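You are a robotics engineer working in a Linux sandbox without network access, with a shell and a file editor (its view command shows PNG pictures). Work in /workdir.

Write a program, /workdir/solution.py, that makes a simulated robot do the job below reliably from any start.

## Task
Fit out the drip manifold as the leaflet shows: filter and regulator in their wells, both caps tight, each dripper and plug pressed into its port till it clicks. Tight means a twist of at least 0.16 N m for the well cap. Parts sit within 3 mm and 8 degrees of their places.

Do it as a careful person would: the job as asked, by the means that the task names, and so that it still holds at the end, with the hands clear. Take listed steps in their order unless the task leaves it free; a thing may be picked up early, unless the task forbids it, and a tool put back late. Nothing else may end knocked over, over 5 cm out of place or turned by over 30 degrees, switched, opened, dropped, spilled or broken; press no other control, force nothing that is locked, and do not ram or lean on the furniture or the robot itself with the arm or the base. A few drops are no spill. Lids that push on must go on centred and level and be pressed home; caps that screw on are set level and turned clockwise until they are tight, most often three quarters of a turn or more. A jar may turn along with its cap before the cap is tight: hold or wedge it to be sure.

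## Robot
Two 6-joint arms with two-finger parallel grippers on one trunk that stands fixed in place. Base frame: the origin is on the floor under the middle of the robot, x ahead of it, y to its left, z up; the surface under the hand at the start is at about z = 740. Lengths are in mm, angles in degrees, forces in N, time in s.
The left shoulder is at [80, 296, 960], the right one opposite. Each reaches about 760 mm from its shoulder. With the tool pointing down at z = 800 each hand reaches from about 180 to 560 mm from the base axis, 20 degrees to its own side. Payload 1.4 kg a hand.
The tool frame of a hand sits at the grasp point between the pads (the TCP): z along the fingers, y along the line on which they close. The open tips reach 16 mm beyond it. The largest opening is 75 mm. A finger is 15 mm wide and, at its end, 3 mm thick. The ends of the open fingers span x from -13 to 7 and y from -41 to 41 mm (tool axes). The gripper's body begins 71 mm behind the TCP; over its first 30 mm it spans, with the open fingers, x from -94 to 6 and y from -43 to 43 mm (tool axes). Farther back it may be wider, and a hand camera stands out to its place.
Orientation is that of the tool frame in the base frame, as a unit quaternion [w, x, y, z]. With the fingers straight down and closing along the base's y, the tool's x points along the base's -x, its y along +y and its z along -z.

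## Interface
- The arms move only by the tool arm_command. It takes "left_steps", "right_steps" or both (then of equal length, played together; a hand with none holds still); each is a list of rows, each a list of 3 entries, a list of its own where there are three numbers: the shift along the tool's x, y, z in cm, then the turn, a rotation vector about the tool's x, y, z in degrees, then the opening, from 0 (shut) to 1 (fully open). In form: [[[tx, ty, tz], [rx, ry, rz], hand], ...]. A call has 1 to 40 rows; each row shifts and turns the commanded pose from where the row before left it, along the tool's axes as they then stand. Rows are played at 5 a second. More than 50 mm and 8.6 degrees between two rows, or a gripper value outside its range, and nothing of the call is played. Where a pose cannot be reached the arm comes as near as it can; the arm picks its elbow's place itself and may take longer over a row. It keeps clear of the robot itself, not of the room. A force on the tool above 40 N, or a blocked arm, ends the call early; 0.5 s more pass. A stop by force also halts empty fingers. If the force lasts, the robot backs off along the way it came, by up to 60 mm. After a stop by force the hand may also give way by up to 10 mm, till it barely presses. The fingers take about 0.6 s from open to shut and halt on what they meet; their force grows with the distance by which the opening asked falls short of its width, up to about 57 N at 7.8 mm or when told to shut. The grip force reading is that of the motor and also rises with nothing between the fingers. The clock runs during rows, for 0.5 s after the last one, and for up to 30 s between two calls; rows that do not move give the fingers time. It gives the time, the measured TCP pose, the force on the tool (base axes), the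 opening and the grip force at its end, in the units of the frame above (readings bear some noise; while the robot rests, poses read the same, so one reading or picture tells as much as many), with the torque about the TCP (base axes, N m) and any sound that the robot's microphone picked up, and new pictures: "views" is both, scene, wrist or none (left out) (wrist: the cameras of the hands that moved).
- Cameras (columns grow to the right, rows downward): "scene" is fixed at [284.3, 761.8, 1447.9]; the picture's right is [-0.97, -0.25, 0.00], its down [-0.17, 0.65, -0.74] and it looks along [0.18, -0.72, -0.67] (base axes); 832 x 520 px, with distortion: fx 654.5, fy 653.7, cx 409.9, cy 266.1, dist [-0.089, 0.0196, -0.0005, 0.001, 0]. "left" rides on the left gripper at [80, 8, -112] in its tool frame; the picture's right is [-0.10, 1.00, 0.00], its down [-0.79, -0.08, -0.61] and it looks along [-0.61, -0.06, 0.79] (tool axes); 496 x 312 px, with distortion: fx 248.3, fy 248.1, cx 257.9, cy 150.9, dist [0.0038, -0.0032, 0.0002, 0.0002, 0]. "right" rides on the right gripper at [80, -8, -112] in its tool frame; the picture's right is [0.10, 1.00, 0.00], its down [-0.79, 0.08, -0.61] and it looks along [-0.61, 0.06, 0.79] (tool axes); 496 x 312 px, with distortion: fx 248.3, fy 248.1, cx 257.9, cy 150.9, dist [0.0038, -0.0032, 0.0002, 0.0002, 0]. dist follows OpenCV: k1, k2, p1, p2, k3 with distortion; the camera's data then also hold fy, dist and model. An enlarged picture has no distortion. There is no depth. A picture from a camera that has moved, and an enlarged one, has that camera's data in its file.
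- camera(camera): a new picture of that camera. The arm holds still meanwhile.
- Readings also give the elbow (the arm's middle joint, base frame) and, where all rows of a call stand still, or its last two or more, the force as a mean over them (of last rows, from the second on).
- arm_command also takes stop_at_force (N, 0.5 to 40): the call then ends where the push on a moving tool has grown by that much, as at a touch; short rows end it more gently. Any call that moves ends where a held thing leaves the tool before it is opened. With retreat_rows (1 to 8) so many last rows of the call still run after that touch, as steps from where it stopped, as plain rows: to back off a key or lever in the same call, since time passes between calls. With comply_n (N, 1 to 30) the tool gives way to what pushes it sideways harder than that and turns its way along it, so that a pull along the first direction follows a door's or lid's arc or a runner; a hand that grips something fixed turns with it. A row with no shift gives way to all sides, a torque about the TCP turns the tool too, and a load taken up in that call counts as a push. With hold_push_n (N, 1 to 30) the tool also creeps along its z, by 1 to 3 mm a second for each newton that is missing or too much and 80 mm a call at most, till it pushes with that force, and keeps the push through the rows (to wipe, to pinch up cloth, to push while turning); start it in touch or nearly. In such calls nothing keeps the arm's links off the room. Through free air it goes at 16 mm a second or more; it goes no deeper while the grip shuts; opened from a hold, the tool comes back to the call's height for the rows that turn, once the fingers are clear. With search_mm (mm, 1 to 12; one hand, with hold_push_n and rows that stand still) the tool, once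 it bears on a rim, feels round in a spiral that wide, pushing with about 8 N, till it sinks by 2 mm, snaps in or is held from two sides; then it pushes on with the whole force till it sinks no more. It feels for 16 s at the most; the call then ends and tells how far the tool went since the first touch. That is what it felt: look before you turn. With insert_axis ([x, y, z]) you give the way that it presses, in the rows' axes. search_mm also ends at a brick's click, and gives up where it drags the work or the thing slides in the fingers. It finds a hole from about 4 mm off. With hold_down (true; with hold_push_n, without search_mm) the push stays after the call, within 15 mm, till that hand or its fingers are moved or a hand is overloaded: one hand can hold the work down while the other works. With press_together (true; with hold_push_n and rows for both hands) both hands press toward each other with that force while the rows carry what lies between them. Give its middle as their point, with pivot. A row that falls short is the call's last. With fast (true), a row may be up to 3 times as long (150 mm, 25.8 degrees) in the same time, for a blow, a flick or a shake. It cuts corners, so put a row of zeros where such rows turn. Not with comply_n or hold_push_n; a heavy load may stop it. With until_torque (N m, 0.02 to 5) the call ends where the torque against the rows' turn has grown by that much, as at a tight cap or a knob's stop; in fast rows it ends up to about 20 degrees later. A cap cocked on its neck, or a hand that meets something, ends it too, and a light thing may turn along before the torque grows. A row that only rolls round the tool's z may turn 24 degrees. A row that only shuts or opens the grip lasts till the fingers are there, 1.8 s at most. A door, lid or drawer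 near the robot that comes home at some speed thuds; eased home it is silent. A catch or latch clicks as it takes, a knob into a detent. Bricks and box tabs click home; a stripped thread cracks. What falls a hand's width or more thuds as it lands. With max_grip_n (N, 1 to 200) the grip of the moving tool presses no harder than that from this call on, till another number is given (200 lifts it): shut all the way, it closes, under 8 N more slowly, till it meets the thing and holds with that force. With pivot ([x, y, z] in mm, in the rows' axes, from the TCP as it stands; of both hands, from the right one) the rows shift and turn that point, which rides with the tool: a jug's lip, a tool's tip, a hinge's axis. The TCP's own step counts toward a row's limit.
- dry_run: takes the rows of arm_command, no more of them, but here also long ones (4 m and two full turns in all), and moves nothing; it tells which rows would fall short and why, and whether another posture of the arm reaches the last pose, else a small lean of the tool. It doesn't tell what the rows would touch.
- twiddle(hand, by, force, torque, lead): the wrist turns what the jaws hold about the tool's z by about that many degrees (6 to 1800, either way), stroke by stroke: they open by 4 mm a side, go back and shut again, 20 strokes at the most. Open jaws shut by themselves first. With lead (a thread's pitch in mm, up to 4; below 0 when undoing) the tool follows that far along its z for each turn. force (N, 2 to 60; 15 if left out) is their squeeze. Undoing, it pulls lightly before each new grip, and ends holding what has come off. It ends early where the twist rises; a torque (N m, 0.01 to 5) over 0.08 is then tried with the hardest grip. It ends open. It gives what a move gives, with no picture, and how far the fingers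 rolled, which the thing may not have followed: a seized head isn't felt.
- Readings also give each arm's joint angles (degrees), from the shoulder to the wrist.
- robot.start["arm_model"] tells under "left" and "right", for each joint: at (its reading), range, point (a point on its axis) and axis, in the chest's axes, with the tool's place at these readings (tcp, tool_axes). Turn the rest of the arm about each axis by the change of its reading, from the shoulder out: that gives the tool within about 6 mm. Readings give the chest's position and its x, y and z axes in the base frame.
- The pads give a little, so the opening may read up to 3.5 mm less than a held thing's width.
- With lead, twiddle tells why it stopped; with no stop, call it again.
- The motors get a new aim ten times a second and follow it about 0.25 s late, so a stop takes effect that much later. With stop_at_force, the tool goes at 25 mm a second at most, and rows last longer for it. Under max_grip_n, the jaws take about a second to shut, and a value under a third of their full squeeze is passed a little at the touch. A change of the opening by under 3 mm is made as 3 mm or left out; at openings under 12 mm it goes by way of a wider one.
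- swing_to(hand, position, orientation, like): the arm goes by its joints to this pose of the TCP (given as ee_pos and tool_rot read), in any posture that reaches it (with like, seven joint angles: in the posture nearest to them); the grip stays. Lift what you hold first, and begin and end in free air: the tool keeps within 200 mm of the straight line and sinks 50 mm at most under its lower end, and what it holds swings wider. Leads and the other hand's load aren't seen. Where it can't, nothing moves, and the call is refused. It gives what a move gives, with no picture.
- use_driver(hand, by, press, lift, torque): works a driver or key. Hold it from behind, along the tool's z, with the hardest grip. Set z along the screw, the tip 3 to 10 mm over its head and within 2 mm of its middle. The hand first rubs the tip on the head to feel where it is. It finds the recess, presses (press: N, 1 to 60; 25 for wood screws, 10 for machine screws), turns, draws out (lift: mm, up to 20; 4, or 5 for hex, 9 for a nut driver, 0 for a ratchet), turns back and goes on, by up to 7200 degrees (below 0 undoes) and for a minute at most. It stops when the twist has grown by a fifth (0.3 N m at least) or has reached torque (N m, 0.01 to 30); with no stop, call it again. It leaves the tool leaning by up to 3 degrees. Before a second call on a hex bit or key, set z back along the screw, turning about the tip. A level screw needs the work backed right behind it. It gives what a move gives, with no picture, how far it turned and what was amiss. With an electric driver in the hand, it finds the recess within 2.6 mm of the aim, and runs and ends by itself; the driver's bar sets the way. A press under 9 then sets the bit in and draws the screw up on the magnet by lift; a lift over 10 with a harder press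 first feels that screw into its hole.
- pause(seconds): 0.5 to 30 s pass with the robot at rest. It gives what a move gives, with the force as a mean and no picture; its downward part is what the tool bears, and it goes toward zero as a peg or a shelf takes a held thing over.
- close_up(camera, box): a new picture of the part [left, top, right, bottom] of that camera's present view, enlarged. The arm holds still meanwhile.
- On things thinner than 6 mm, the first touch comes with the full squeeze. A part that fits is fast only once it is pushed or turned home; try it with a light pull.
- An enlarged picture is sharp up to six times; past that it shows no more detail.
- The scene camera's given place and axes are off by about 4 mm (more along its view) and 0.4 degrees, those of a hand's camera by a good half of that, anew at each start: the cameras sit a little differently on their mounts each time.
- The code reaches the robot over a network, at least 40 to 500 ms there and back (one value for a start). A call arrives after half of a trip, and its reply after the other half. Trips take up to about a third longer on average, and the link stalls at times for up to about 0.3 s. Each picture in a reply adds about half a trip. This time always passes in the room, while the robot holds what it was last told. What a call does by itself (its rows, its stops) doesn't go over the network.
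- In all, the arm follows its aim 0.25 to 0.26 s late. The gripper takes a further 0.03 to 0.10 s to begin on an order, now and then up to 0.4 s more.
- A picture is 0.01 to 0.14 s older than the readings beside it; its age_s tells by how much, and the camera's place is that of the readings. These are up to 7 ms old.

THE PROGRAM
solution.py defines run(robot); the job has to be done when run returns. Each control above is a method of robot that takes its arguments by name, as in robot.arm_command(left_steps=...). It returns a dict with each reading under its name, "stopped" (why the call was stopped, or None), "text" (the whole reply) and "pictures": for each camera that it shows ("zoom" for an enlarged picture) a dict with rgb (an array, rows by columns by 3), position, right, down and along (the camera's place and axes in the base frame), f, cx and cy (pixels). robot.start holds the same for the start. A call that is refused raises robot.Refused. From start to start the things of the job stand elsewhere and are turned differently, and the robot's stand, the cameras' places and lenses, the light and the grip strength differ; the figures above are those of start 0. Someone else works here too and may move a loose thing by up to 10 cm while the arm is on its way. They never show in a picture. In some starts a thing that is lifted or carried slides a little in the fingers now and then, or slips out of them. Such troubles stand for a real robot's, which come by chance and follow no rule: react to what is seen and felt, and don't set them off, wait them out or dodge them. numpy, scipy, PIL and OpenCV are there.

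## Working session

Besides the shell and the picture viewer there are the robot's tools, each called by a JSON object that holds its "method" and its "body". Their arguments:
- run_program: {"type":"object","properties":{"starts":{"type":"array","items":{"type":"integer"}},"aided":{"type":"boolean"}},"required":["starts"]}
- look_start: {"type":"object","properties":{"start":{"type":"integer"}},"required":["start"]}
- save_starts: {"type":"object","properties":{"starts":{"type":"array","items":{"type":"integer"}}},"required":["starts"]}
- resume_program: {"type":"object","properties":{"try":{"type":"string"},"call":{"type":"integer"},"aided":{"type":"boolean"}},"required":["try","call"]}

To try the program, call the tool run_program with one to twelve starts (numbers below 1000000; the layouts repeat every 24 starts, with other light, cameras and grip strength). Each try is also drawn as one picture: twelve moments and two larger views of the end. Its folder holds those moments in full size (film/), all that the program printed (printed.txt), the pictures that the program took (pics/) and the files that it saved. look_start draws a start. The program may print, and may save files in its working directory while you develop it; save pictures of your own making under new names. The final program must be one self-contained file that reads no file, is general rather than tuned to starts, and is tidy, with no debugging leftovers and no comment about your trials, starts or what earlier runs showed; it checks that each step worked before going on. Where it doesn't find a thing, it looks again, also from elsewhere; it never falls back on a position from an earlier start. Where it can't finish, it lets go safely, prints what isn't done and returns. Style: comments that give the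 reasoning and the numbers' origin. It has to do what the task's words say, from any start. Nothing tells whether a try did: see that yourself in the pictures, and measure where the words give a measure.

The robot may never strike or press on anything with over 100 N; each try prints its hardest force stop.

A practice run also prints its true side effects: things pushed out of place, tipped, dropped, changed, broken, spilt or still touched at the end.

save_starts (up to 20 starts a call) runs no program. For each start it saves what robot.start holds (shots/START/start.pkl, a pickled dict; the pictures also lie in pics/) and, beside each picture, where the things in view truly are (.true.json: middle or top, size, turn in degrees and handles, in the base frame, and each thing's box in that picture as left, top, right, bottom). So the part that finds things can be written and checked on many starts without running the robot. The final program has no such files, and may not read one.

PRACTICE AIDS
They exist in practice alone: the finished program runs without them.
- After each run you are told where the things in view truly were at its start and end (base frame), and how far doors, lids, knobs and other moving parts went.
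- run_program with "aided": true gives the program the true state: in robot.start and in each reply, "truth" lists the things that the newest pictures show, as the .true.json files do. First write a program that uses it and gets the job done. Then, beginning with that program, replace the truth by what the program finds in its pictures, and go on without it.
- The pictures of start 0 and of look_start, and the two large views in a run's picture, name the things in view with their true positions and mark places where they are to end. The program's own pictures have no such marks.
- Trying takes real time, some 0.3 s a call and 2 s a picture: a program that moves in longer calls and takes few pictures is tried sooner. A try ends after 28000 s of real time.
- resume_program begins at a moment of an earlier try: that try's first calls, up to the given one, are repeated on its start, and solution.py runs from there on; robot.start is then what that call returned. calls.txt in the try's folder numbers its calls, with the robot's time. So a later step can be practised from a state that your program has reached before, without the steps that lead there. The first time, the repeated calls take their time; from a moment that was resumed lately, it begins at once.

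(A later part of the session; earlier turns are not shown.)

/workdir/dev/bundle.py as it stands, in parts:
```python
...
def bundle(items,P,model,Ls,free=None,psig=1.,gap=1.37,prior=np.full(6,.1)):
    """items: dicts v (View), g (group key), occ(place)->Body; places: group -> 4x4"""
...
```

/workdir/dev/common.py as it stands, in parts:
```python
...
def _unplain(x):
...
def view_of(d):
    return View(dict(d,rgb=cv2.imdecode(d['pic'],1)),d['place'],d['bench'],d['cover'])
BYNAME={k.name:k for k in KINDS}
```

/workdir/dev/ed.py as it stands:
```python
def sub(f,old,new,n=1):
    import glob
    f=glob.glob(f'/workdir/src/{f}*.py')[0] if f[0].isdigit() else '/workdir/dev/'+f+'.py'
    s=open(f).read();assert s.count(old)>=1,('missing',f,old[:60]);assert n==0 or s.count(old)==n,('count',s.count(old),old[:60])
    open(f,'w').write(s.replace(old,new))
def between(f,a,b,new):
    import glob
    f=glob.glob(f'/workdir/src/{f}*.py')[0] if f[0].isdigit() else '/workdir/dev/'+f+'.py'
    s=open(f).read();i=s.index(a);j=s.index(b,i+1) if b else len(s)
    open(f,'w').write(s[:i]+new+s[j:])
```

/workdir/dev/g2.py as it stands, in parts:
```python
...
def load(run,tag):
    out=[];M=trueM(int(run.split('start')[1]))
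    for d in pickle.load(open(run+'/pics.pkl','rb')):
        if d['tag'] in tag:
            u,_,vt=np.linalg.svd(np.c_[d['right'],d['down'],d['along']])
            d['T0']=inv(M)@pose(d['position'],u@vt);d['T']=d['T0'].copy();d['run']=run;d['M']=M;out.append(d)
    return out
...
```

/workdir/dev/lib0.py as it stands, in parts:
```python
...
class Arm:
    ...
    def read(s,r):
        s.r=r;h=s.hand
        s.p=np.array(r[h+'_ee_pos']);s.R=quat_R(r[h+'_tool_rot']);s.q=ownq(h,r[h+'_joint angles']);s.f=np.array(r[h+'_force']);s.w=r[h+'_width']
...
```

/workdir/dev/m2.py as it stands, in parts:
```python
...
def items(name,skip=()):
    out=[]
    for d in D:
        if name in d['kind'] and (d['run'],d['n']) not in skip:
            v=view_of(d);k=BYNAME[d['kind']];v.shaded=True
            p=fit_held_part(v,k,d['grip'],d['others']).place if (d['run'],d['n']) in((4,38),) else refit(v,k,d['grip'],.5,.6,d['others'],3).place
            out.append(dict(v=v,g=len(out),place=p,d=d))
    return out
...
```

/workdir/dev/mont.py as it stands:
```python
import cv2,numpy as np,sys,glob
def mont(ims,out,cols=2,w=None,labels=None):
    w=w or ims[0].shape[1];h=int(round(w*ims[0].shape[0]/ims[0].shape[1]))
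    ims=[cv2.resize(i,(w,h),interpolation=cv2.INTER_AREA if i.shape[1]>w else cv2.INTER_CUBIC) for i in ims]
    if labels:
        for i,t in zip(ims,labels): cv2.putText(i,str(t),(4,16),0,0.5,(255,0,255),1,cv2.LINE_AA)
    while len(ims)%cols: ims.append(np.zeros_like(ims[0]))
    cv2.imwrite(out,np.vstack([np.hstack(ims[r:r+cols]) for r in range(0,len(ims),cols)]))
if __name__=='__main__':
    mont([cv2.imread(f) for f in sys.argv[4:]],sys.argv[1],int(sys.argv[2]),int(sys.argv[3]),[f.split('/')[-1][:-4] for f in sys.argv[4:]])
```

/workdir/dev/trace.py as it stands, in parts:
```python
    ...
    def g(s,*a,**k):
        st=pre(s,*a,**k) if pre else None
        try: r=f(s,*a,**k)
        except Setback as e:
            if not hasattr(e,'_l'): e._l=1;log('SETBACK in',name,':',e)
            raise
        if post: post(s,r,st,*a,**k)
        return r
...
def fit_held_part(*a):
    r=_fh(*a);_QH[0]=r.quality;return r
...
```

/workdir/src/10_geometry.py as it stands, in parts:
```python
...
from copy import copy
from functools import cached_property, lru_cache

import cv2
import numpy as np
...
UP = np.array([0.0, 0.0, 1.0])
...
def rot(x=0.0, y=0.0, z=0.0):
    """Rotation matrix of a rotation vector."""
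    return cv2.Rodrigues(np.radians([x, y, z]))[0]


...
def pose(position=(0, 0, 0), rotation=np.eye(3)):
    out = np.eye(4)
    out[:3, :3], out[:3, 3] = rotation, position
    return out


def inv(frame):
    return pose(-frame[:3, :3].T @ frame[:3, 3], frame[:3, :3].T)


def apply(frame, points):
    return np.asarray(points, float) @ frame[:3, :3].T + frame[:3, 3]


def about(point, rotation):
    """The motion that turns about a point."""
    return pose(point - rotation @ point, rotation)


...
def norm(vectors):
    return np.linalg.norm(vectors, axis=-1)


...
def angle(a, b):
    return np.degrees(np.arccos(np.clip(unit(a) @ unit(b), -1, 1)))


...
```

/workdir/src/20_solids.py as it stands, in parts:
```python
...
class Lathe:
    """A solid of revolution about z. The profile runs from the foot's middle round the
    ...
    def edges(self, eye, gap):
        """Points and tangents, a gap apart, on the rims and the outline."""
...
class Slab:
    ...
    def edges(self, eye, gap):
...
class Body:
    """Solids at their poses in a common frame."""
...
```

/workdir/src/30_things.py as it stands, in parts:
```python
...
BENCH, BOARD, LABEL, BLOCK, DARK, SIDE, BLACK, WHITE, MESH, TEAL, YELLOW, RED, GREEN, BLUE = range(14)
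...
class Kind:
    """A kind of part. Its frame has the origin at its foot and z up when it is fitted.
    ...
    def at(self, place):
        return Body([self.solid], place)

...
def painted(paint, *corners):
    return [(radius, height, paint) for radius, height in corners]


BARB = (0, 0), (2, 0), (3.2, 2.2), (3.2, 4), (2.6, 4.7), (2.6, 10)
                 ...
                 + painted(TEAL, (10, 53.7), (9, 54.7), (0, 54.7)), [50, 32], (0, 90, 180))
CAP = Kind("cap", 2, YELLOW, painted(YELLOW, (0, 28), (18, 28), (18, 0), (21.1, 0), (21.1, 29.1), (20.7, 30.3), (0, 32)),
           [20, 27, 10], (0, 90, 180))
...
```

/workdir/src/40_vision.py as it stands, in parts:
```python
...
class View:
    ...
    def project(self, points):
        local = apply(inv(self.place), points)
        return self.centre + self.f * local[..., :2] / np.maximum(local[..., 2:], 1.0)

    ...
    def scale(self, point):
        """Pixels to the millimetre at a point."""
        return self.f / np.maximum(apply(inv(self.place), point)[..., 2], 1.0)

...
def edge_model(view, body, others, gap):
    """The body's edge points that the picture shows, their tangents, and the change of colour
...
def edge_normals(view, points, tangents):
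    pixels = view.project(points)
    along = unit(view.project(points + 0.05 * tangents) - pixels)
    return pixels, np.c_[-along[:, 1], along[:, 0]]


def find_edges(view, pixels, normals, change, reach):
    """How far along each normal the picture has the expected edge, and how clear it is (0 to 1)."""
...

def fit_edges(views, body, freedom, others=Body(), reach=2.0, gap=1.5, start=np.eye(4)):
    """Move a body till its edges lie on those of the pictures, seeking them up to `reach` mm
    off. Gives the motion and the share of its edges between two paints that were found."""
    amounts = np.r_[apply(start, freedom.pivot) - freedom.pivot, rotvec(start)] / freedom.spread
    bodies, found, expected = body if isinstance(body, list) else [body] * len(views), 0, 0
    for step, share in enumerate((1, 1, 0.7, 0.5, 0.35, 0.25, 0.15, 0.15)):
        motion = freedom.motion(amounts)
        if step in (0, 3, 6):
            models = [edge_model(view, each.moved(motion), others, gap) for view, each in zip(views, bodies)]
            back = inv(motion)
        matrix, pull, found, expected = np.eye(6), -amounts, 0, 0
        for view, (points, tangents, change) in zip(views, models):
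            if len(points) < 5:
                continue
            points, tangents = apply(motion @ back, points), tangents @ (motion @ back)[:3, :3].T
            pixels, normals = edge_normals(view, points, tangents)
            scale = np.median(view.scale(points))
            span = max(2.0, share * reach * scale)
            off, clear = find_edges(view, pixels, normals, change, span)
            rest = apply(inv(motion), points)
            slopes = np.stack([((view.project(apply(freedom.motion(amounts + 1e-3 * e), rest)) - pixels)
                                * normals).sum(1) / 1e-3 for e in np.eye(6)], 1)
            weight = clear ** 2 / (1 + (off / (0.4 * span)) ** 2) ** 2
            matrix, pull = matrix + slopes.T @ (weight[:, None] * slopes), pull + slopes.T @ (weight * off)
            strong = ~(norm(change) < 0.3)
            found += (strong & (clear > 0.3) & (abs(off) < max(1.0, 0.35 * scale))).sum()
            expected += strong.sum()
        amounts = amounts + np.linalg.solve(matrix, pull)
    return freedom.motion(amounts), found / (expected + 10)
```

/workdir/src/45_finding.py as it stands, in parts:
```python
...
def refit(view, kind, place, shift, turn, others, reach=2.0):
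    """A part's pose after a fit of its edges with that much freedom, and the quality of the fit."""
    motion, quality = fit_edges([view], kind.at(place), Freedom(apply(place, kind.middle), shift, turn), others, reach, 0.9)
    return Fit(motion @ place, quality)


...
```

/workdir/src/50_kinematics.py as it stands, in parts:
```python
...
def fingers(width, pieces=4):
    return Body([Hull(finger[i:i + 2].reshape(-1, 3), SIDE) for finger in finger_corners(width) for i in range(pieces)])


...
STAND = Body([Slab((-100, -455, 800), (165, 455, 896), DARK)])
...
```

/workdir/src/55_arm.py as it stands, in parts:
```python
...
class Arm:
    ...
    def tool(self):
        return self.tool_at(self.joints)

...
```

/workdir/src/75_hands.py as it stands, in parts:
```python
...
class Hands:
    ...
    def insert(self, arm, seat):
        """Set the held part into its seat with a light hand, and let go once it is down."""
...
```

View /workdir/v/a.jpg

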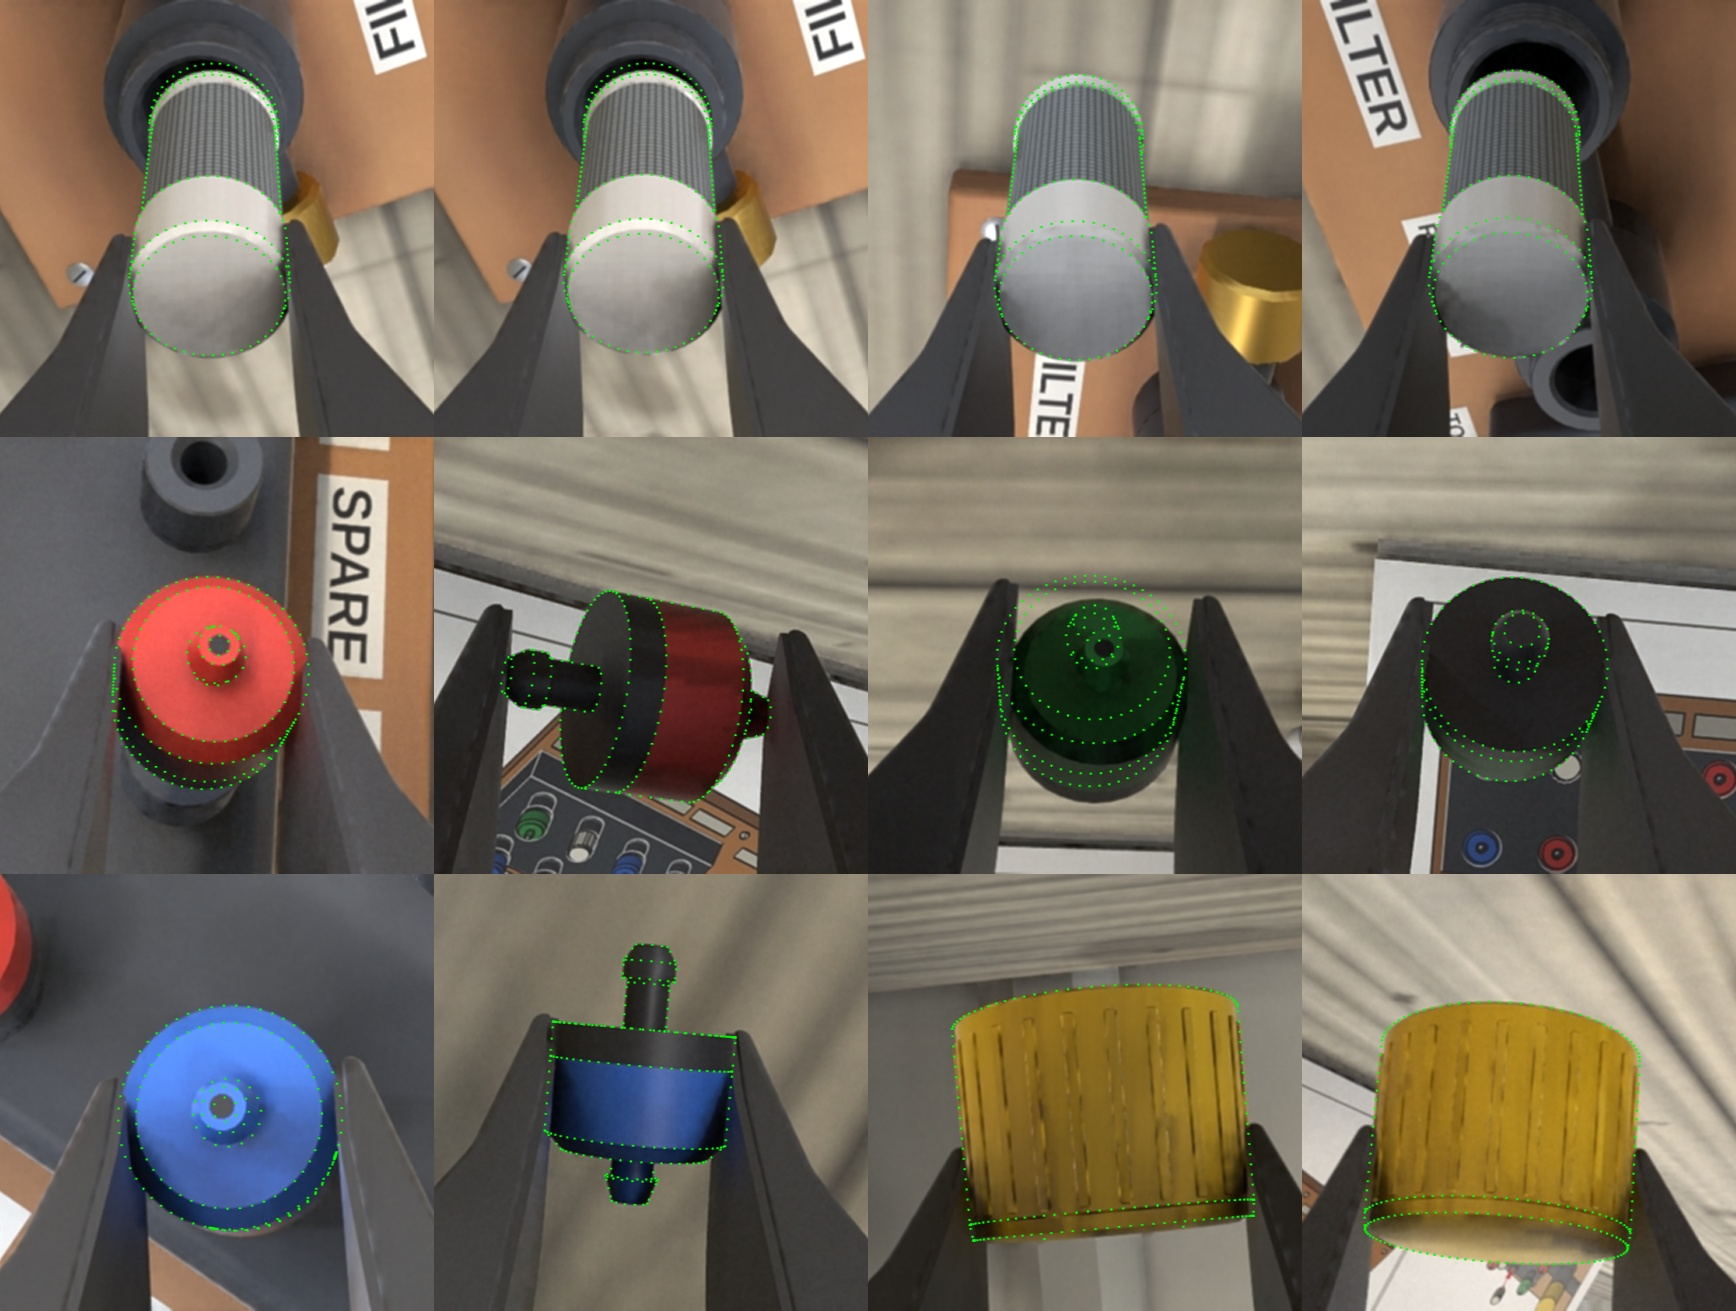

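```bash
cd /workdir/dev && export OMP_NUM_THREADS=1 OPENBLAS_NUM_THREADS=1 && cat > /tmp/e.py <<'EOF'
import sys;sys.path.insert(0,'/workdir/dev')
from ed import *
between('30','BARB = ','CAP = Kind','''BARB = (0, 0), (2, 0), (3.2, 2), (3.2, 4), (2.6, 4.5), (2.6, 10)


def dripper(colour, paint):
    profile = (painted(BLACK, *BARB, (11, 10), (11, 14))
               + painted(paint, (11, 23), (9, 25), (2.6, 25), (2.6, 28), (3.2, 28), (2.2, 31), (1.15, 31)) + [(0, 31, BLACK)])
    return Kind(colour + " dripper", 2, paint, profile, [19], (90, 49, 134))


RED_DRIPPER, GREEN_DRIPPER, BLUE_DRIPPER = dripper("red", RED), dripper("green", GREEN), dripper("blue", BLUE)
PLUG = Kind("plug", 2, WHITE, painted(WHITE, *BARB, (9, 10), (9, 24.2), (8.2, 25), (0, 25)), [19], (90, 54, 180))
FILTER = Kind("filter", 1, WHITE,
              painted(WHITE, (0, 0), (11, 0), (12, 1), (12, 5), (11.4, 5)) + painted(MESH, (11.4, 40))
              + painted(WHITE, (12, 40), (12, 54), (11, 55), (0, 55)), [50, 32], (0, 90, 180))
REGULATOR = Kind("regulator", 1, TEAL,
                 painted(TEAL, (0, 0), (9, 0), (10, 1), (10, 4)) + painted(BLACK, (10, 6))
                 + painted(TEAL, (10, 8), (8.5, 9), (8.5, 30), (10, 31), (10, 34)) + painted(BLACK, (10, 36))
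                 + painted(TEAL, (10, 54), (9, 55), (0, 55)), [50, 32], (0, 90, 180))
''')
sub('40','''def fit_edges(views,''','''def evidence(view, body, others):
    """The length (mm) of a body's edges that a picture has right where they belong, less a share of those
    that it lacks. Unlike the share of edges found, it doesn't favour a pose that shows few edges."""
    points, tangents, change = edge_model(view, body, others, 0.6)
    if len(points) < 5:
        return 0.0
    pixels, normals = edge_normals(view, points, tangents)
    off, clear = find_edges(view, pixels, normals, change, 2.0)
    length = 0.6 * norm(view.project(points + tangents) - pixels) / view.scale(points)
    found = np.minimum(clear / 0.35, 1) * np.exp(-(off / 1.2) ** 2)
    return length @ (found - np.where(norm(change) < 0.3, 0.25, 0.4))


def fit_edges(views,''')
EOF
python /tmp/e.py; cat > m4.py <<'EOF'
from common import *
from common import _unplain
from multiprocessing import Pool
D=[_unplain(d) for d in pickle.load(open('/workdir/v/hand2.pkl','rb'))]
KEY={'plug':'blanking plug','filter':'mesh filter','regulator':'pressure regulator','cap':'well cap'}
def tilt_err(d,p):
    k=BYNAME[d['kind']];tool=STAND.pieces[0][1]@inv(d['others'].pieces[0][1]);P=tool@p
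    T=[t for t in d['truth'] if t['name']==KEY.get(k.name,k.name)]
    if not T: return np.nan
    t=min(T,key=lambda t:norm(t['centre']-P[:3,3]));return angle(P[:3,2],UP)-t['tilt']
def ref(i):
    d=D[i];v=view_of(d);v.shaded=True;k=BYNAME[d['kind']];g=d['grip'];F=[]
    for slide in (0,-3.5,3.5):
      for turn in (0,-10,10,-22,22):
        f=refit(v,k,pose(slide*v.place[:3,1]*[1,0,1])@about(np.array([0,0,8.]),rot(y=turn))@g,(2,.5,2),(1.5,4,1.5),d['others'],2.5)
        F.append((evidence(v,k.at(f.place),d['others']),f))
    F.sort(key=lambda x:-x[0]);e,f=F[0]
    far=[x for x in F if angle(x[1].place[:3,2],f.place[:3,2])>5 or norm(x[1].place[:3,3]-f.place[:3,3])>3]
    return f.place,'%d %d %s q%.2f e%.0f 2nd %.0f tilt %.1f moved %s %.1f'%(d['run'],d['n'],d['kind'][:6],f.quality,e,far[0][0] if far else -99,tilt_err(d,f.place),(apply(f.place,k.middle)-apply(g,k.middle)).round(1),angle(f.place[:3,2],g[:3,2])),e-(far[0][0] if far else -99),tilt_err(d,f.place),f.quality
if __name__=='__main__':
    t=time.time();R=Pool(2).map(ref,range(len(D)));print(time.time()-t)
    pickle.dump([r[0] for r in R],open('/workdir/v/hand2ref.pkl','wb'))
    for r in R:
        if r[2]<12 or abs(r[3])>1.8 or r[4]<.6: print(r[1])
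    print(np.nanstd([r[3] for r in R]))
EOF
python m4.py
```

```text
33.902294635772705
2 40 filter q0.55 e50 2nd 37 tilt -1.5 moved [ 3.7  1.  -3.2] 1.7
2 46 filter q0.67 e68 2nd 39 tilt -4.8 moved [1.9 0.4 3.5] 4.7
4 45 regula q0.36 e35 2nd -5 tilt 2.2 moved [ 0.1 -1.1 -1.6] 2.9
4 57 cap q0.71 e64 2nd 35 tilt 2.9 moved [-2.8  0.7  1.3] 3.0
4 58 cap q0.76 e47 2nd 26 tilt -1.9 moved [ 0.6 -0.1 -1.4] 0.8
4 65 cap q0.84 e63 2nd 60 tilt 3.3 moved [-1.4  0.5 -0.2] 2.9
7 36 regula q0.42 e69 2nd 45 tilt -0.5 moved [ 2.3  0.4 -2.9] 0.3
7 99 blue d q0.57 e99 2nd 33 tilt -0.2 moved [ 0.2  0.  -0.3] 0.1
7 101 blue d q0.59 e103 2nd 20 tilt -0.2 moved [ 0.5  0.  -5.1] 19.9
23 62 cap q0.80 e61 2nd 18 tilt 2.2 moved [-3.  -0.2  3.1] 1.6
23 63 cap q0.59 e36 2nd 28 tilt 0.4 moved [ 0.1 -0.2  1.4] 2.4
23 94 green  q0.60 e73 2nd 28 tilt -0.1 moved [ 0.2 -0.9  1.1] 0.5
23 97 green  q0.54 e70 2nd 11 tilt 0.3 moved [ 0.1 -0.1  1.4] 0.7
23 129 blue d q0.59 e25 2nd 12 tilt -10.3 moved [-0.5  0.1  2. ] 9.9
23 131 blue d q0.61 e26 2nd 25 tilt -9.5 moved [-0.4  0.3  1.8] 9.4
23 133 blue d q0.62 e25 2nd 20 tilt -10.8 moved [-1.2  0.4  3.1] 9.5
23 135 blue d q0.63 e24 2nd 21 tilt -16.2 moved [ 0.1  0.2 -0.4] 2.2
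23 137 blue d q0.66 e25 2nd 25 tilt -15.8 moved [ 0.4  0.2 -0.5] 2.1
23 141 blue d q0.59 e88 2nd 38 tilt -0.1 moved [-0.2  0.2  0.1] 1.7
2.7279376187991837
```

```bash
cd /workdir/dev && export OMP_NUM_THREADS=1 OPENBLAS_NUM_THREADS=1 && cat > /tmp/e.py <<'EOF'
import sys;sys.path.insert(0,'/workdir/dev')
from ed import *
between('45','def fit_held_part',None,'''def fit_held_part(view, kind, grip, others):
    """The pose of a part in the fingers. Its distance from the camera shows least well, so that is kept
    close to the old one, unless the part has clearly slid or turned along the pads."""
    def worth(fit):
        return evidence(view, kind.at(fit.place), others)

    still = refit(view, kind, grip, 0.35, 0.6, others)
    if still.quality > 0.75 and norm(still.place[:3, 3] - grip[:3, 3]) < 0.7:
        return still
    across, pads = view.place[:3, 1] * [1, 0, 1], 8 * UP
    starts = [pose(slide * across) @ about(pads, rot(y=turn)) @ grip
              for slide in range(-9, 10, 3) for turn in (0, -10, 10, -21, 21, -33, 33, -47, 47)]
    fits = sorted((refit(view, kind, start, 0.35, (0.6, 3, 0.6), others) for start in starts), key=worth)[-5:]
    free = max((refit(view, kind, fit.place, (3, 0.5, 3), (1.5, 5, 1.5), others) for fit in fits), key=worth)
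    for fit in (fits[-1], free):
        if worth(fit) > 1.15 * worth(still) + 5:
            still = fit
    return still


''')
EOF
python /tmp/e.py; cat > m5.py <<'EOF'
from m4 import *
REF=pickle.load(open('/workdir/v/hand2ref.pkl','rb'))
def one(i):
    d=D[i];v=view_of(d);v.shaded=True;k=BYNAME[d['kind']];g=d['grip']
    f=fit_held_part(v,k,g,d['others']);e0=evidence(v,k.at(f.place),d['others'])
    r=np.random.default_rng(i);s=r.uniform(-5,5,3)*[1,0,1];tu=r.uniform(-25,25)
    f2=fit_held_part(v,k,pose(s)@about(8*UP,rot(y=tu))@f.place,d['others']);e2=evidence(v,k.at(f2.place),d['others'])
    err=(f2.place-f.place)[:3,3];mv=apply(f.place,k.middle)-apply(g,k.middle)
    bad=abs(tilt_err(d,f.place))>1.8 or norm(mv)>2.5 or f.quality<.5 or e0<30,norm(err)>2.5 or angle(f.place[:3,2],f2.place[:3,2])>3
    return bad,'%d %d %s q%.2f e%.0f tilt %.1f moved %s %.1f | slid e%.0f err %s %.1f'%(d['run'],d['n'],d['kind'][:6],f.quality,e0,tilt_err(d,f.place),mv.round(1),angle(f.place[:3,2],g[:3,2]),e2,err.round(1),angle(f.place[:3,2],f2.place[:3,2])),norm(err)
t=time.time();R=Pool(2).map(one,range(len(D)));print(time.time()-t)
for b,s,_ in R:
    if any(b): print(int(b[0]),int(b[1]),s)
print(np.percentile([r[2] for r in R],[50,75,90]))
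EOF
python m5.py
```

```text
207.00305080413818
0 1 2 28 filter q0.83 e87 tilt 0.5 moved [-0.2  0.2 -0.2] 0.6 | slid e59 err [ 1.9  0.2 -3.4] 0.7
0 1 2 31 filter q0.93 e121 tilt -0.4 moved [-0.1 -0.  -0.1] 0.4 | slid e48 err [ 2.7  0.1 -2.8] 1.3
0 1 2 33 filter q0.92 e109 tilt -0.8 moved [-0.4 -0.   0.1] 0.2 | slid e48 err [-5.1  0.6  0.6] 5.3
0 1 2 41 filter q0.84 e109 tilt 0.3 moved [ 0.2 -0.2  0. ] 1.3 | slid e59 err [ 3.7 -0.7  4.1] 5.7
0 1 2 46 filter q0.68 e109 tilt -0.2 moved [0.8 0.7 1.3] 0.5 | slid e68 err [1.5 0.2 2.2] 2.7
0 1 2 51 filter q0.91 e115 tilt -0.5 moved [-0.2  0.1  0.1] 0.2 | slid e41 err [-3.3  1.  -4. ] 5.4
1 0 2 58 filter q0.74 e106 tilt -0.0 moved [-1.   1.1  2.6] 1.0 | slid e105 err [ 0.  0. -0.] 0.0
0 1 2 59 filter q0.91 e63 tilt 0.4 moved [-0.1  0.4  0.2] 0.4 | slid e74 err [ 1.9  0.  -2.1] 0.3
0 1 2 71 filter q0.92 e118 tilt 0.6 moved [ 0.   0.1 -0.1] 0.3 | slid e54 err [ 5.5 -0.   1.2] 6.3
0 1 2 74 filter q0.93 e120 tilt -0.7 moved [0.3 0.2 0.5] 1.8 | slid e81 err [ 2.4  0.1 -2.7] 0.2
0 1 2 80 filter q0.93 e114 tilt -1.1 moved [-0.  0.  0.] 0.4 | slid e74 err [ 2.6  0.  -2.7] 0.4
0 1 4 28 filter q0.67 e37 tilt -0.0 moved [ 0.2  1.3 -0.2] 1.6 | slid e45 err [ 2.4  0.1 -3.2] 1.0
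0 1 4 29 filter q0.69 e58 tilt 0.6 moved [ 0.   0.3 -0. ] 0.6 | slid e61 err [ 2.  -0.3 -2.3] 1.5
0 1 4 33 filter q0.93 e108 tilt -0.5 moved [ 0.3 -0.2 -0.3] 0.3 | slid e55 err [-2.1  0.8 -5.5] 5.3
1 0 4 38 regula q0.93 e177 tilt -0.6 moved [ 2.8 -0.3 -7.5] 1.5 | slid e164 err [-0.1 -0.  -0.1] 1.2
1 0 4 45 regula q0.44 e59 tilt 1.1 moved [-0.4 -1.2 -1. ] 3.1 | slid e125 err [-0.3  0.4  0.5] 1.6
1 0 4 48 regula q0.95 e166 tilt -0.2 moved [2.8 2.9 1. ] 0.3 | slid e174 err [ 0.   0.  -0.3] 0.4
1 0 4 57 cap q0.65 e46 tilt 4.2 moved [-3.2  0.9  2.4] 4.2 | slid e48 err [-0.1  0.   0.1] 0.0
1 0 4 58 cap q0.76 e59 tilt -2.1 moved [ 0.1 -0.1 -0.4] 0.7 | slid e60 err [ 1.   0.1 -1.8] 1.2
1 0 4 65 cap q0.80 e66 tilt 2.0 moved [-1.1  0.5 -0.6] 1.6 | slid e90 err [ 0.3  0.1 -0.7] 0.8
1 0 4 83 red dr q0.64 e107 tilt 0.3 moved [ 0.1 -0.2 -4.1] 16.1 | slid e107 err [ 0.  0. -0.] 0.0
0 1 7 36 regula q0.56 e106 tilt -0.5 moved [-0.4  0.2  0.4] 0.3 | slid e40 err [ 7.9 -1.1  2.5] 8.2
1 0 7 87 green  q0.65 e112 tilt 0.3 moved [-3.4  1.2 -1. ] 1.5 | slid e113 err [ 0. -0. -0.] 0.0
1 0 7 100 blue d q0.59 e105 tilt -0.5 moved [ 0.2 -0.2 -4.1] 17.2 | slid e105 err [ 0. -0.  0.] 0.1
1 0 7 101 blue d q0.75 e9 tilt -19.3 moved [0.  0.  0.1] 0.5 | slid e18 err [-1.2 -0.2  2.1] 0.7
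1 0 23 62 cap q0.84 e50 tilt 3.4 moved [-2.5 -0.3  0.9] 2.8 | slid e59 err [-0.6  0.1  1.8] 0.2
1 0 23 63 cap q0.69 e43 tilt -1.9 moved [-0.  -0.1  0.1] 0.1 | slid e34 err [-0.5 -0.   0.4] 0.7
0 1 23 128 blue d q0.71 e117 tilt -0.3 moved [-1.6 -0.7  0. ] 1.0 | slid e36 err [6.1 0.5 0.1] 10.9
1 0 23 129 blue d q0.50 e99 tilt -0.2 moved [-4.7 -0.1  4.3] 20.0 | slid e87 err [-0.   0.  -0.4] 0.6
1 0 23 131 blue d q0.52 e104 tilt 0.7 moved [-4.7  0.1  4.4] 20.0 | slid e104 err [0. 0. 0.] 0.1
1 1 23 133 blue d q0.60 e25 tilt -11.2 moved [-1.3  0.3  3.3] 9.2 | slid e85 err [-5.7 -0.1 -1.6] 12.2
1 0 23 135 blue d q0.53 e100 tilt -0.0 moved [-4.6  0.3  3.8] 20.3 | slid e95 err [-0.  -0.  -0.2] 0.3
1 0 23 137 blue d q0.53 e94 tilt -0.1 moved [-4.4  0.4  3.9] 20.7 | slid e91 err [-0.3  0.   0.2] 0.3
1 0 23 148 plug q0.80 e30 tilt 0.2 moved [0.3 0.1 0.3] 0.7 | slid e48 err [-0.5 -0.1  0.8] 1.9
[0.53 1.15 3.64]
```

```bash
cd /workdir/dev && export OMP_NUM_THREADS=1 OPENBLAS_NUM_THREADS=1 && cat > m6.py <<'EOF'
from m4 import *
C=[d for d in D if d['kind']=='cap'];print([(d['run'],d['n']) for d in C])
ims=[cv2.resize(cv2.imdecode(d['pic'],1)[:,80:-80,::-1],None,fx=1.8,fy=1.8,interpolation=cv2.INTER_CUBIC) for d in C if (d['run'],d['n']) in ((4,57),(4,58),(4,65),(23,62),(23,63),(23,55))]
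while len(ims)<6: ims.append(cv2.resize(cv2.imdecode(C[5]['pic'],1)[:,80:-80,::-1],None,fx=1.8,fy=1.8))
cv2.imwrite('/workdir/v/a.jpg',np.vstack([np.hstack(ims[:3]),np.hstack(ims[3:])]))
EOF
rm -f ../v/a.jpg; python m6.py
```

```text
[(4, 57), (4, 58), (4, 65), (4, 66), (7, 44), (7, 45), (7, 52), (7, 53), (23, 54), (23, 55), (23, 62), (23, 63)]
```

View /workdir/v/a.jpg

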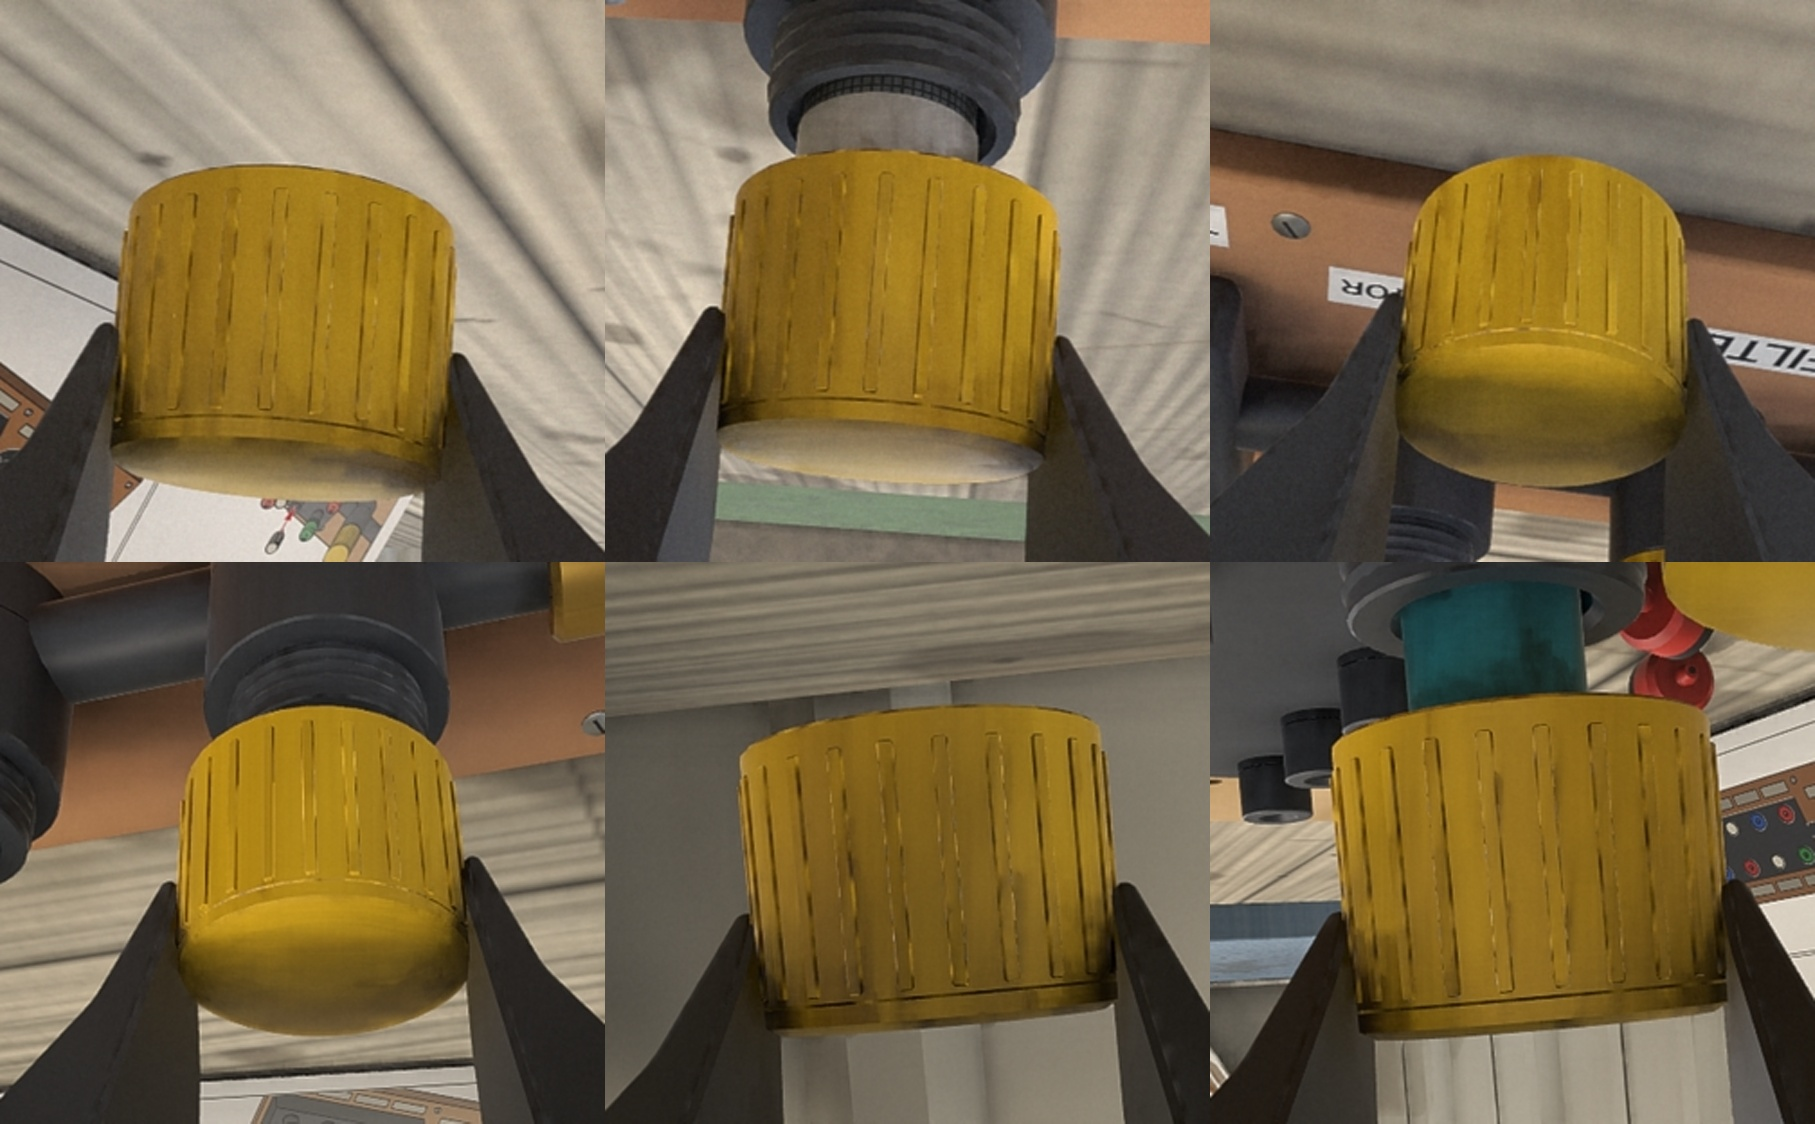

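```bash
cd /workdir/dev && export OMP_NUM_THREADS=1 OPENBLAS_NUM_THREADS=1 && cat > m7.py <<'EOF'
exec(open('m2.py').read().split("I=items")[0].replace("print({","#"))
from m4 import tilt_err
I0=items('cap')
def cap(P): return [Lathe(painted(YELLOW,(0,28),(18,28),(18,0),(21,0),(21,P['a']),(21,P['h']),(0,P['h'])))]
for h in (30.5,32):
    I=[dict(d,place=refit(d['v'],CAP,d['d']['grip'],.5,.05,d['d']['others'],4).place) for d in I0]
    P=dict(a=h-2.4,h=h)
    P=bundle(I,P,cap,[12,8,6,4,4],free=[],gap=.8,prior=np.array([1,1,1,3,3,3.]))
    for it in range(2): P=bundle(I,P,cap,[6,4,3,2,2],gap=.8,prior=np.array([1,1,1,3,3,3.]))
    print([round(tilt_err(d['d'],d['place']),1) for d in I],[round(evidence(d['v'],Body(cap(P),d['place']),d['d']['others'])) for d in I])
    print(np.array([apply(d['place'],[0,0,16])-apply(d['d']['grip'],[0,0,16]) for d in I]).T.round(1))
EOF
python m7.py
```

```text
0.495 {'a': 28.1, 'h': 30.5}
0.301 {'a': 28.2, 'h': 30.68}
0.296 {'a': 28.24, 'h': 30.72}
[np.float64(0.8), np.float64(-0.7), np.float64(0.4), np.float64(-0.3), np.float64(0.1), np.float64(0.4), np.float64(0.2), np.float64(-0.1), np.float64(-0.2), np.float64(-0.4), np.float64(1.4), np.float64(0.4)] [89, 91, 102, 96, 107, 106, 77, 91, 103, 108, 60, 49]
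[[-1.8  0.6 -1.3 -0.1 -0.7 -0.1 -0.8  0.  -0.   0.2 -1.7  1.6]
 [ 0.7 -0.1  0.7  0.4 -0.4  0.  -0.1  0.  -0.1 -0.  -0.2 -0.1]
 [-0.2 -0.9 -0.2  0.5  1.4  0.8 -0.5  0.5  0.   0.3  0.2 -2.3]]
0.637 {'a': 29.6, 'h': 32.0}
0.308 {'a': 28.76, 'h': 31.26}
0.283 {'a': 28.46, 'h': 30.96}
[np.float64(0.8), np.float64(-0.8), np.float64(0.5), np.float64(-0.3), np.float64(0.2), np.float64(0.3), np.float64(0.3), np.float64(-0.2), np.float64(-0.0), np.float64(-0.5), np.float64(1.5), np.float64(-1.7)] [91, 93, 106, 102, 109, 109, 77, 94, 106, 109, 64, 62]
[[-2.2  0.5 -1.5 -0.4 -0.9 -0.3 -1.1 -0.2 -0.2 -0.1 -2.   1.5]
 [ 0.6 -0.1  0.8  0.4 -0.5  0.  -0.  -0.  -0.1  0.  -0.2  0. ]
 [ 0.7 -0.4  0.4  1.2  1.9  1.4  0.4  1.2  0.6  1.   1.1 -4. ]]
```

```bash
cd /workdir/dev && export OMP_NUM_THREADS=1 OPENBLAS_NUM_THREADS=1 && cat > /tmp/e.py <<'EOF'
import sys;sys.path.insert(0,'/workdir/dev')
from ed import *
sub('30','(21.1, 0), (21.1, 29.1), (20.7, 30.3), (0, 32))','(21, 0), (21, 28.5), (21, 31), (0, 31))')
between('45','def fit_held_part',None,'''def fit_held_part(view, kind, grip, others):
    """The pose of a part in the fingers. Its distance from the camera shows least well, so that is kept
    close to the old one, unless the part has clearly slid or turned along the pads."""
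    def worth(fit):
        return evidence(view, kind.at(fit.place), others)

    best = still = refit(view, kind, grip, 0.35, 0.6, others)
    if still.quality > 0.7 and worth(still) > 85:
        return still
    across, along = view.place[:3, 1:3].T * [1, 0, 1]
    wide, narrow = (range(-9, 10, 3), [0], (0, -10, 10, -21, 21, -33, 33, -47, 47)), ((-1.5, 1.5), (-4, 0, 4), (-6, 0, 6))
    for search in (wide, narrow, narrow):
        starts = [pose(slide * across + depth * along) @ about(8 * UP, rot(y=turn)) @ best.place
                  for slide, depth, turn in product(*search)]
        best = max([best] + [refit(view, kind, start, 0.5, (1, 3, 1), others) for start in starts], key=worth)
    return best if worth(best) > 1.15 * worth(still) + 5 else still


''')
sub('10','from functools import cached_property, lru_cache\n','from functools import cached_property, lru_cache\nfrom itertools import product\n')
EOF
python /tmp/e.py; python m5.py
```

```text
352.16911697387695
0 1 2 28 filter q0.83 e87 tilt 0.5 moved [-0.2  0.2 -0.2] 0.6 | slid e61 err [ 2.1  0.2 -3.5] 0.6
0 1 2 31 filter q0.93 e121 tilt -0.4 moved [-0.1 -0.  -0.1] 0.4 | slid e63 err [-1.7 -0.   1.8] 0.2
0 1 2 51 filter q0.91 e115 tilt -0.5 moved [-0.2  0.1  0.1] 0.2 | slid e65 err [ 2.8  0.2 -3.1] 0.3
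0 1 2 53 filter q0.91 e116 tilt 0.3 moved [-0.2  0.1  0. ] 0.2 | slid e66 err [ 3.3  0.4 -3.8] 1.5
0 1 2 59 filter q0.91 e63 tilt 0.4 moved [-0.1  0.4  0.2] 0.4 | slid e75 err [ 1.7  0.1 -1.9] 0.2
0 1 2 65 filter q0.82 e65 tilt -0.4 moved [-0.1 -0.3 -0.1] 0.4 | slid e106 err [-2.   0.   2.4] 0.2
0 1 2 71 filter q0.92 e118 tilt 0.6 moved [ 0.   0.1 -0.1] 0.3 | slid e53 err [ 0.9  0.1 -2.6] 0.9
0 1 2 78 filter q0.92 e117 tilt -0.7 moved [-0.2 -0.  -0.1] 0.1 | slid e69 err [ 2.4  0.1 -2.7] 0.3
0 1 2 80 filter q0.93 e114 tilt -1.1 moved [-0.  0.  0.] 0.4 | slid e69 err [ 2.4  0.  -2.6] 0.2
1 1 4 28 filter q0.72 e65 tilt 4.5 moved [1.8 2.3 1.8] 5.6 | slid e68 err [-1.3 -1.  -6.8] 5.5
1 0 4 29 filter q0.86 e118 tilt 0.8 moved [-2.   0.4  2.4] 0.8 | slid e82 err [ 0.9 -0.  -1.2] 0.2
0 1 4 32 filter q0.75 e100 tilt 0.4 moved [ 0.2  0.2 -0.1] 0.8 | slid e54 err [-2.   0.3  2.3] 0.3
0 1 4 33 filter q0.93 e108 tilt -0.5 moved [ 0.3 -0.2 -0.3] 0.3 | slid e68 err [ 1.1 -1.9  2.4] 3.1
1 0 4 38 regula q0.93 e177 tilt -0.5 moved [ 2.8 -0.3 -7.4] 1.6 | slid e177 err [ 0.  -0.  -0.1] 0.1
1 0 4 45 regula q0.53 e83 tilt 3.1 moved [-2.7 -1.3  1.3] 5.1 | slid e97 err [ 0.7  0.  -0.6] 0.8
1 0 4 48 regula q0.95 e174 tilt -0.4 moved [3.  2.9 0.6] 0.3 | slid e173 err [-0.1 -0.   0. ] 0.7
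1 1 4 49 regula q0.73 e87 tilt -5.1 moved [ 1.  -0.2 -0.7] 1.9 | slid e169 err [ 1.1 -0.1 -1.2] 4.5
1 0 4 83 red dr q0.64 e107 tilt 0.3 moved [ 0.1 -0.2 -4.1] 16.2 | slid e107 err [ 0.   0.  -0.1] 0.0
1 0 7 87 green  q0.65 e113 tilt 0.3 moved [-3.4  1.2 -1. ] 1.5 | slid e113 err [-0.  0.  0.] 0.0
1 0 7 100 blue d q0.59 e105 tilt -0.4 moved [ 0.2 -0.2 -4.1] 17.3 | slid e105 err [-0. -0.  0.] 0.0
1 1 7 101 blue d q0.60 e20 tilt -14.2 moved [ 1.9  0.1 -3.6] 5.9 | slid e103 err [-4.2  0.1 -4.4] 14.3
1 0 23 62 cap q0.85 e89 tilt 3.5 moved [-2.3 -0.2  0.5] 2.9 | slid e86 err [ 0.1 -0.  -0.2] 0.0
1 0 23 63 cap q0.81 e71 tilt -1.1 moved [ 0.9 -0.1 -2.7] 0.9 | slid e74 err [-0.2  0.1  0.3] 0.0
1 0 23 84 red dr q0.89 e80 tilt 0.0 moved [ 1.5 -0.2 -2.2] 0.5 | slid e80 err [-0.   0.   0.1] 0.0
0 1 23 97 green  q0.54 e58 tilt 0.0 moved [ 0.5 -0.2  0.7] 0.5 | slid e27 err [-1.4 -0.5 -8.6] 25.7
0 1 23 128 blue d q0.70 e116 tilt -0.2 moved [-1.5 -0.7 -0. ] 1.1 | slid e43 err [ 8.8  0.3 -0.5] 20.7
1 0 23 129 blue d q0.50 e92 tilt -0.3 moved [-5.   0.   4.8] 19.8 | slid e99 err [ 0.3 -0.1 -0.5] 0.3
1 1 23 131 blue d q0.57 e23 tilt -17.4 moved [-0.  -0.1  0. ] 0.6 | slid e88 err [-8.3  0.5  0.2] 20.0
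1 0 23 133 blue d q0.40 e81 tilt 0.9 moved [-4.5  0.3  3.7] 21.3 | slid e86 err [-0.4 -0.   0.7] 0.2
1 1 23 135 blue d q0.57 e22 tilt -17.8 moved [-0.2 -0.  -0.1] 0.4 | slid e99 err [-8.7  0.3  0.4] 20.4
1 0 23 137 blue d q0.59 e21 tilt -17.4 moved [-0. -0.  0.] 0.4 | slid e28 err [-0.   0.8  1. ] 2.2
[0.55 1.25 3.15]
```

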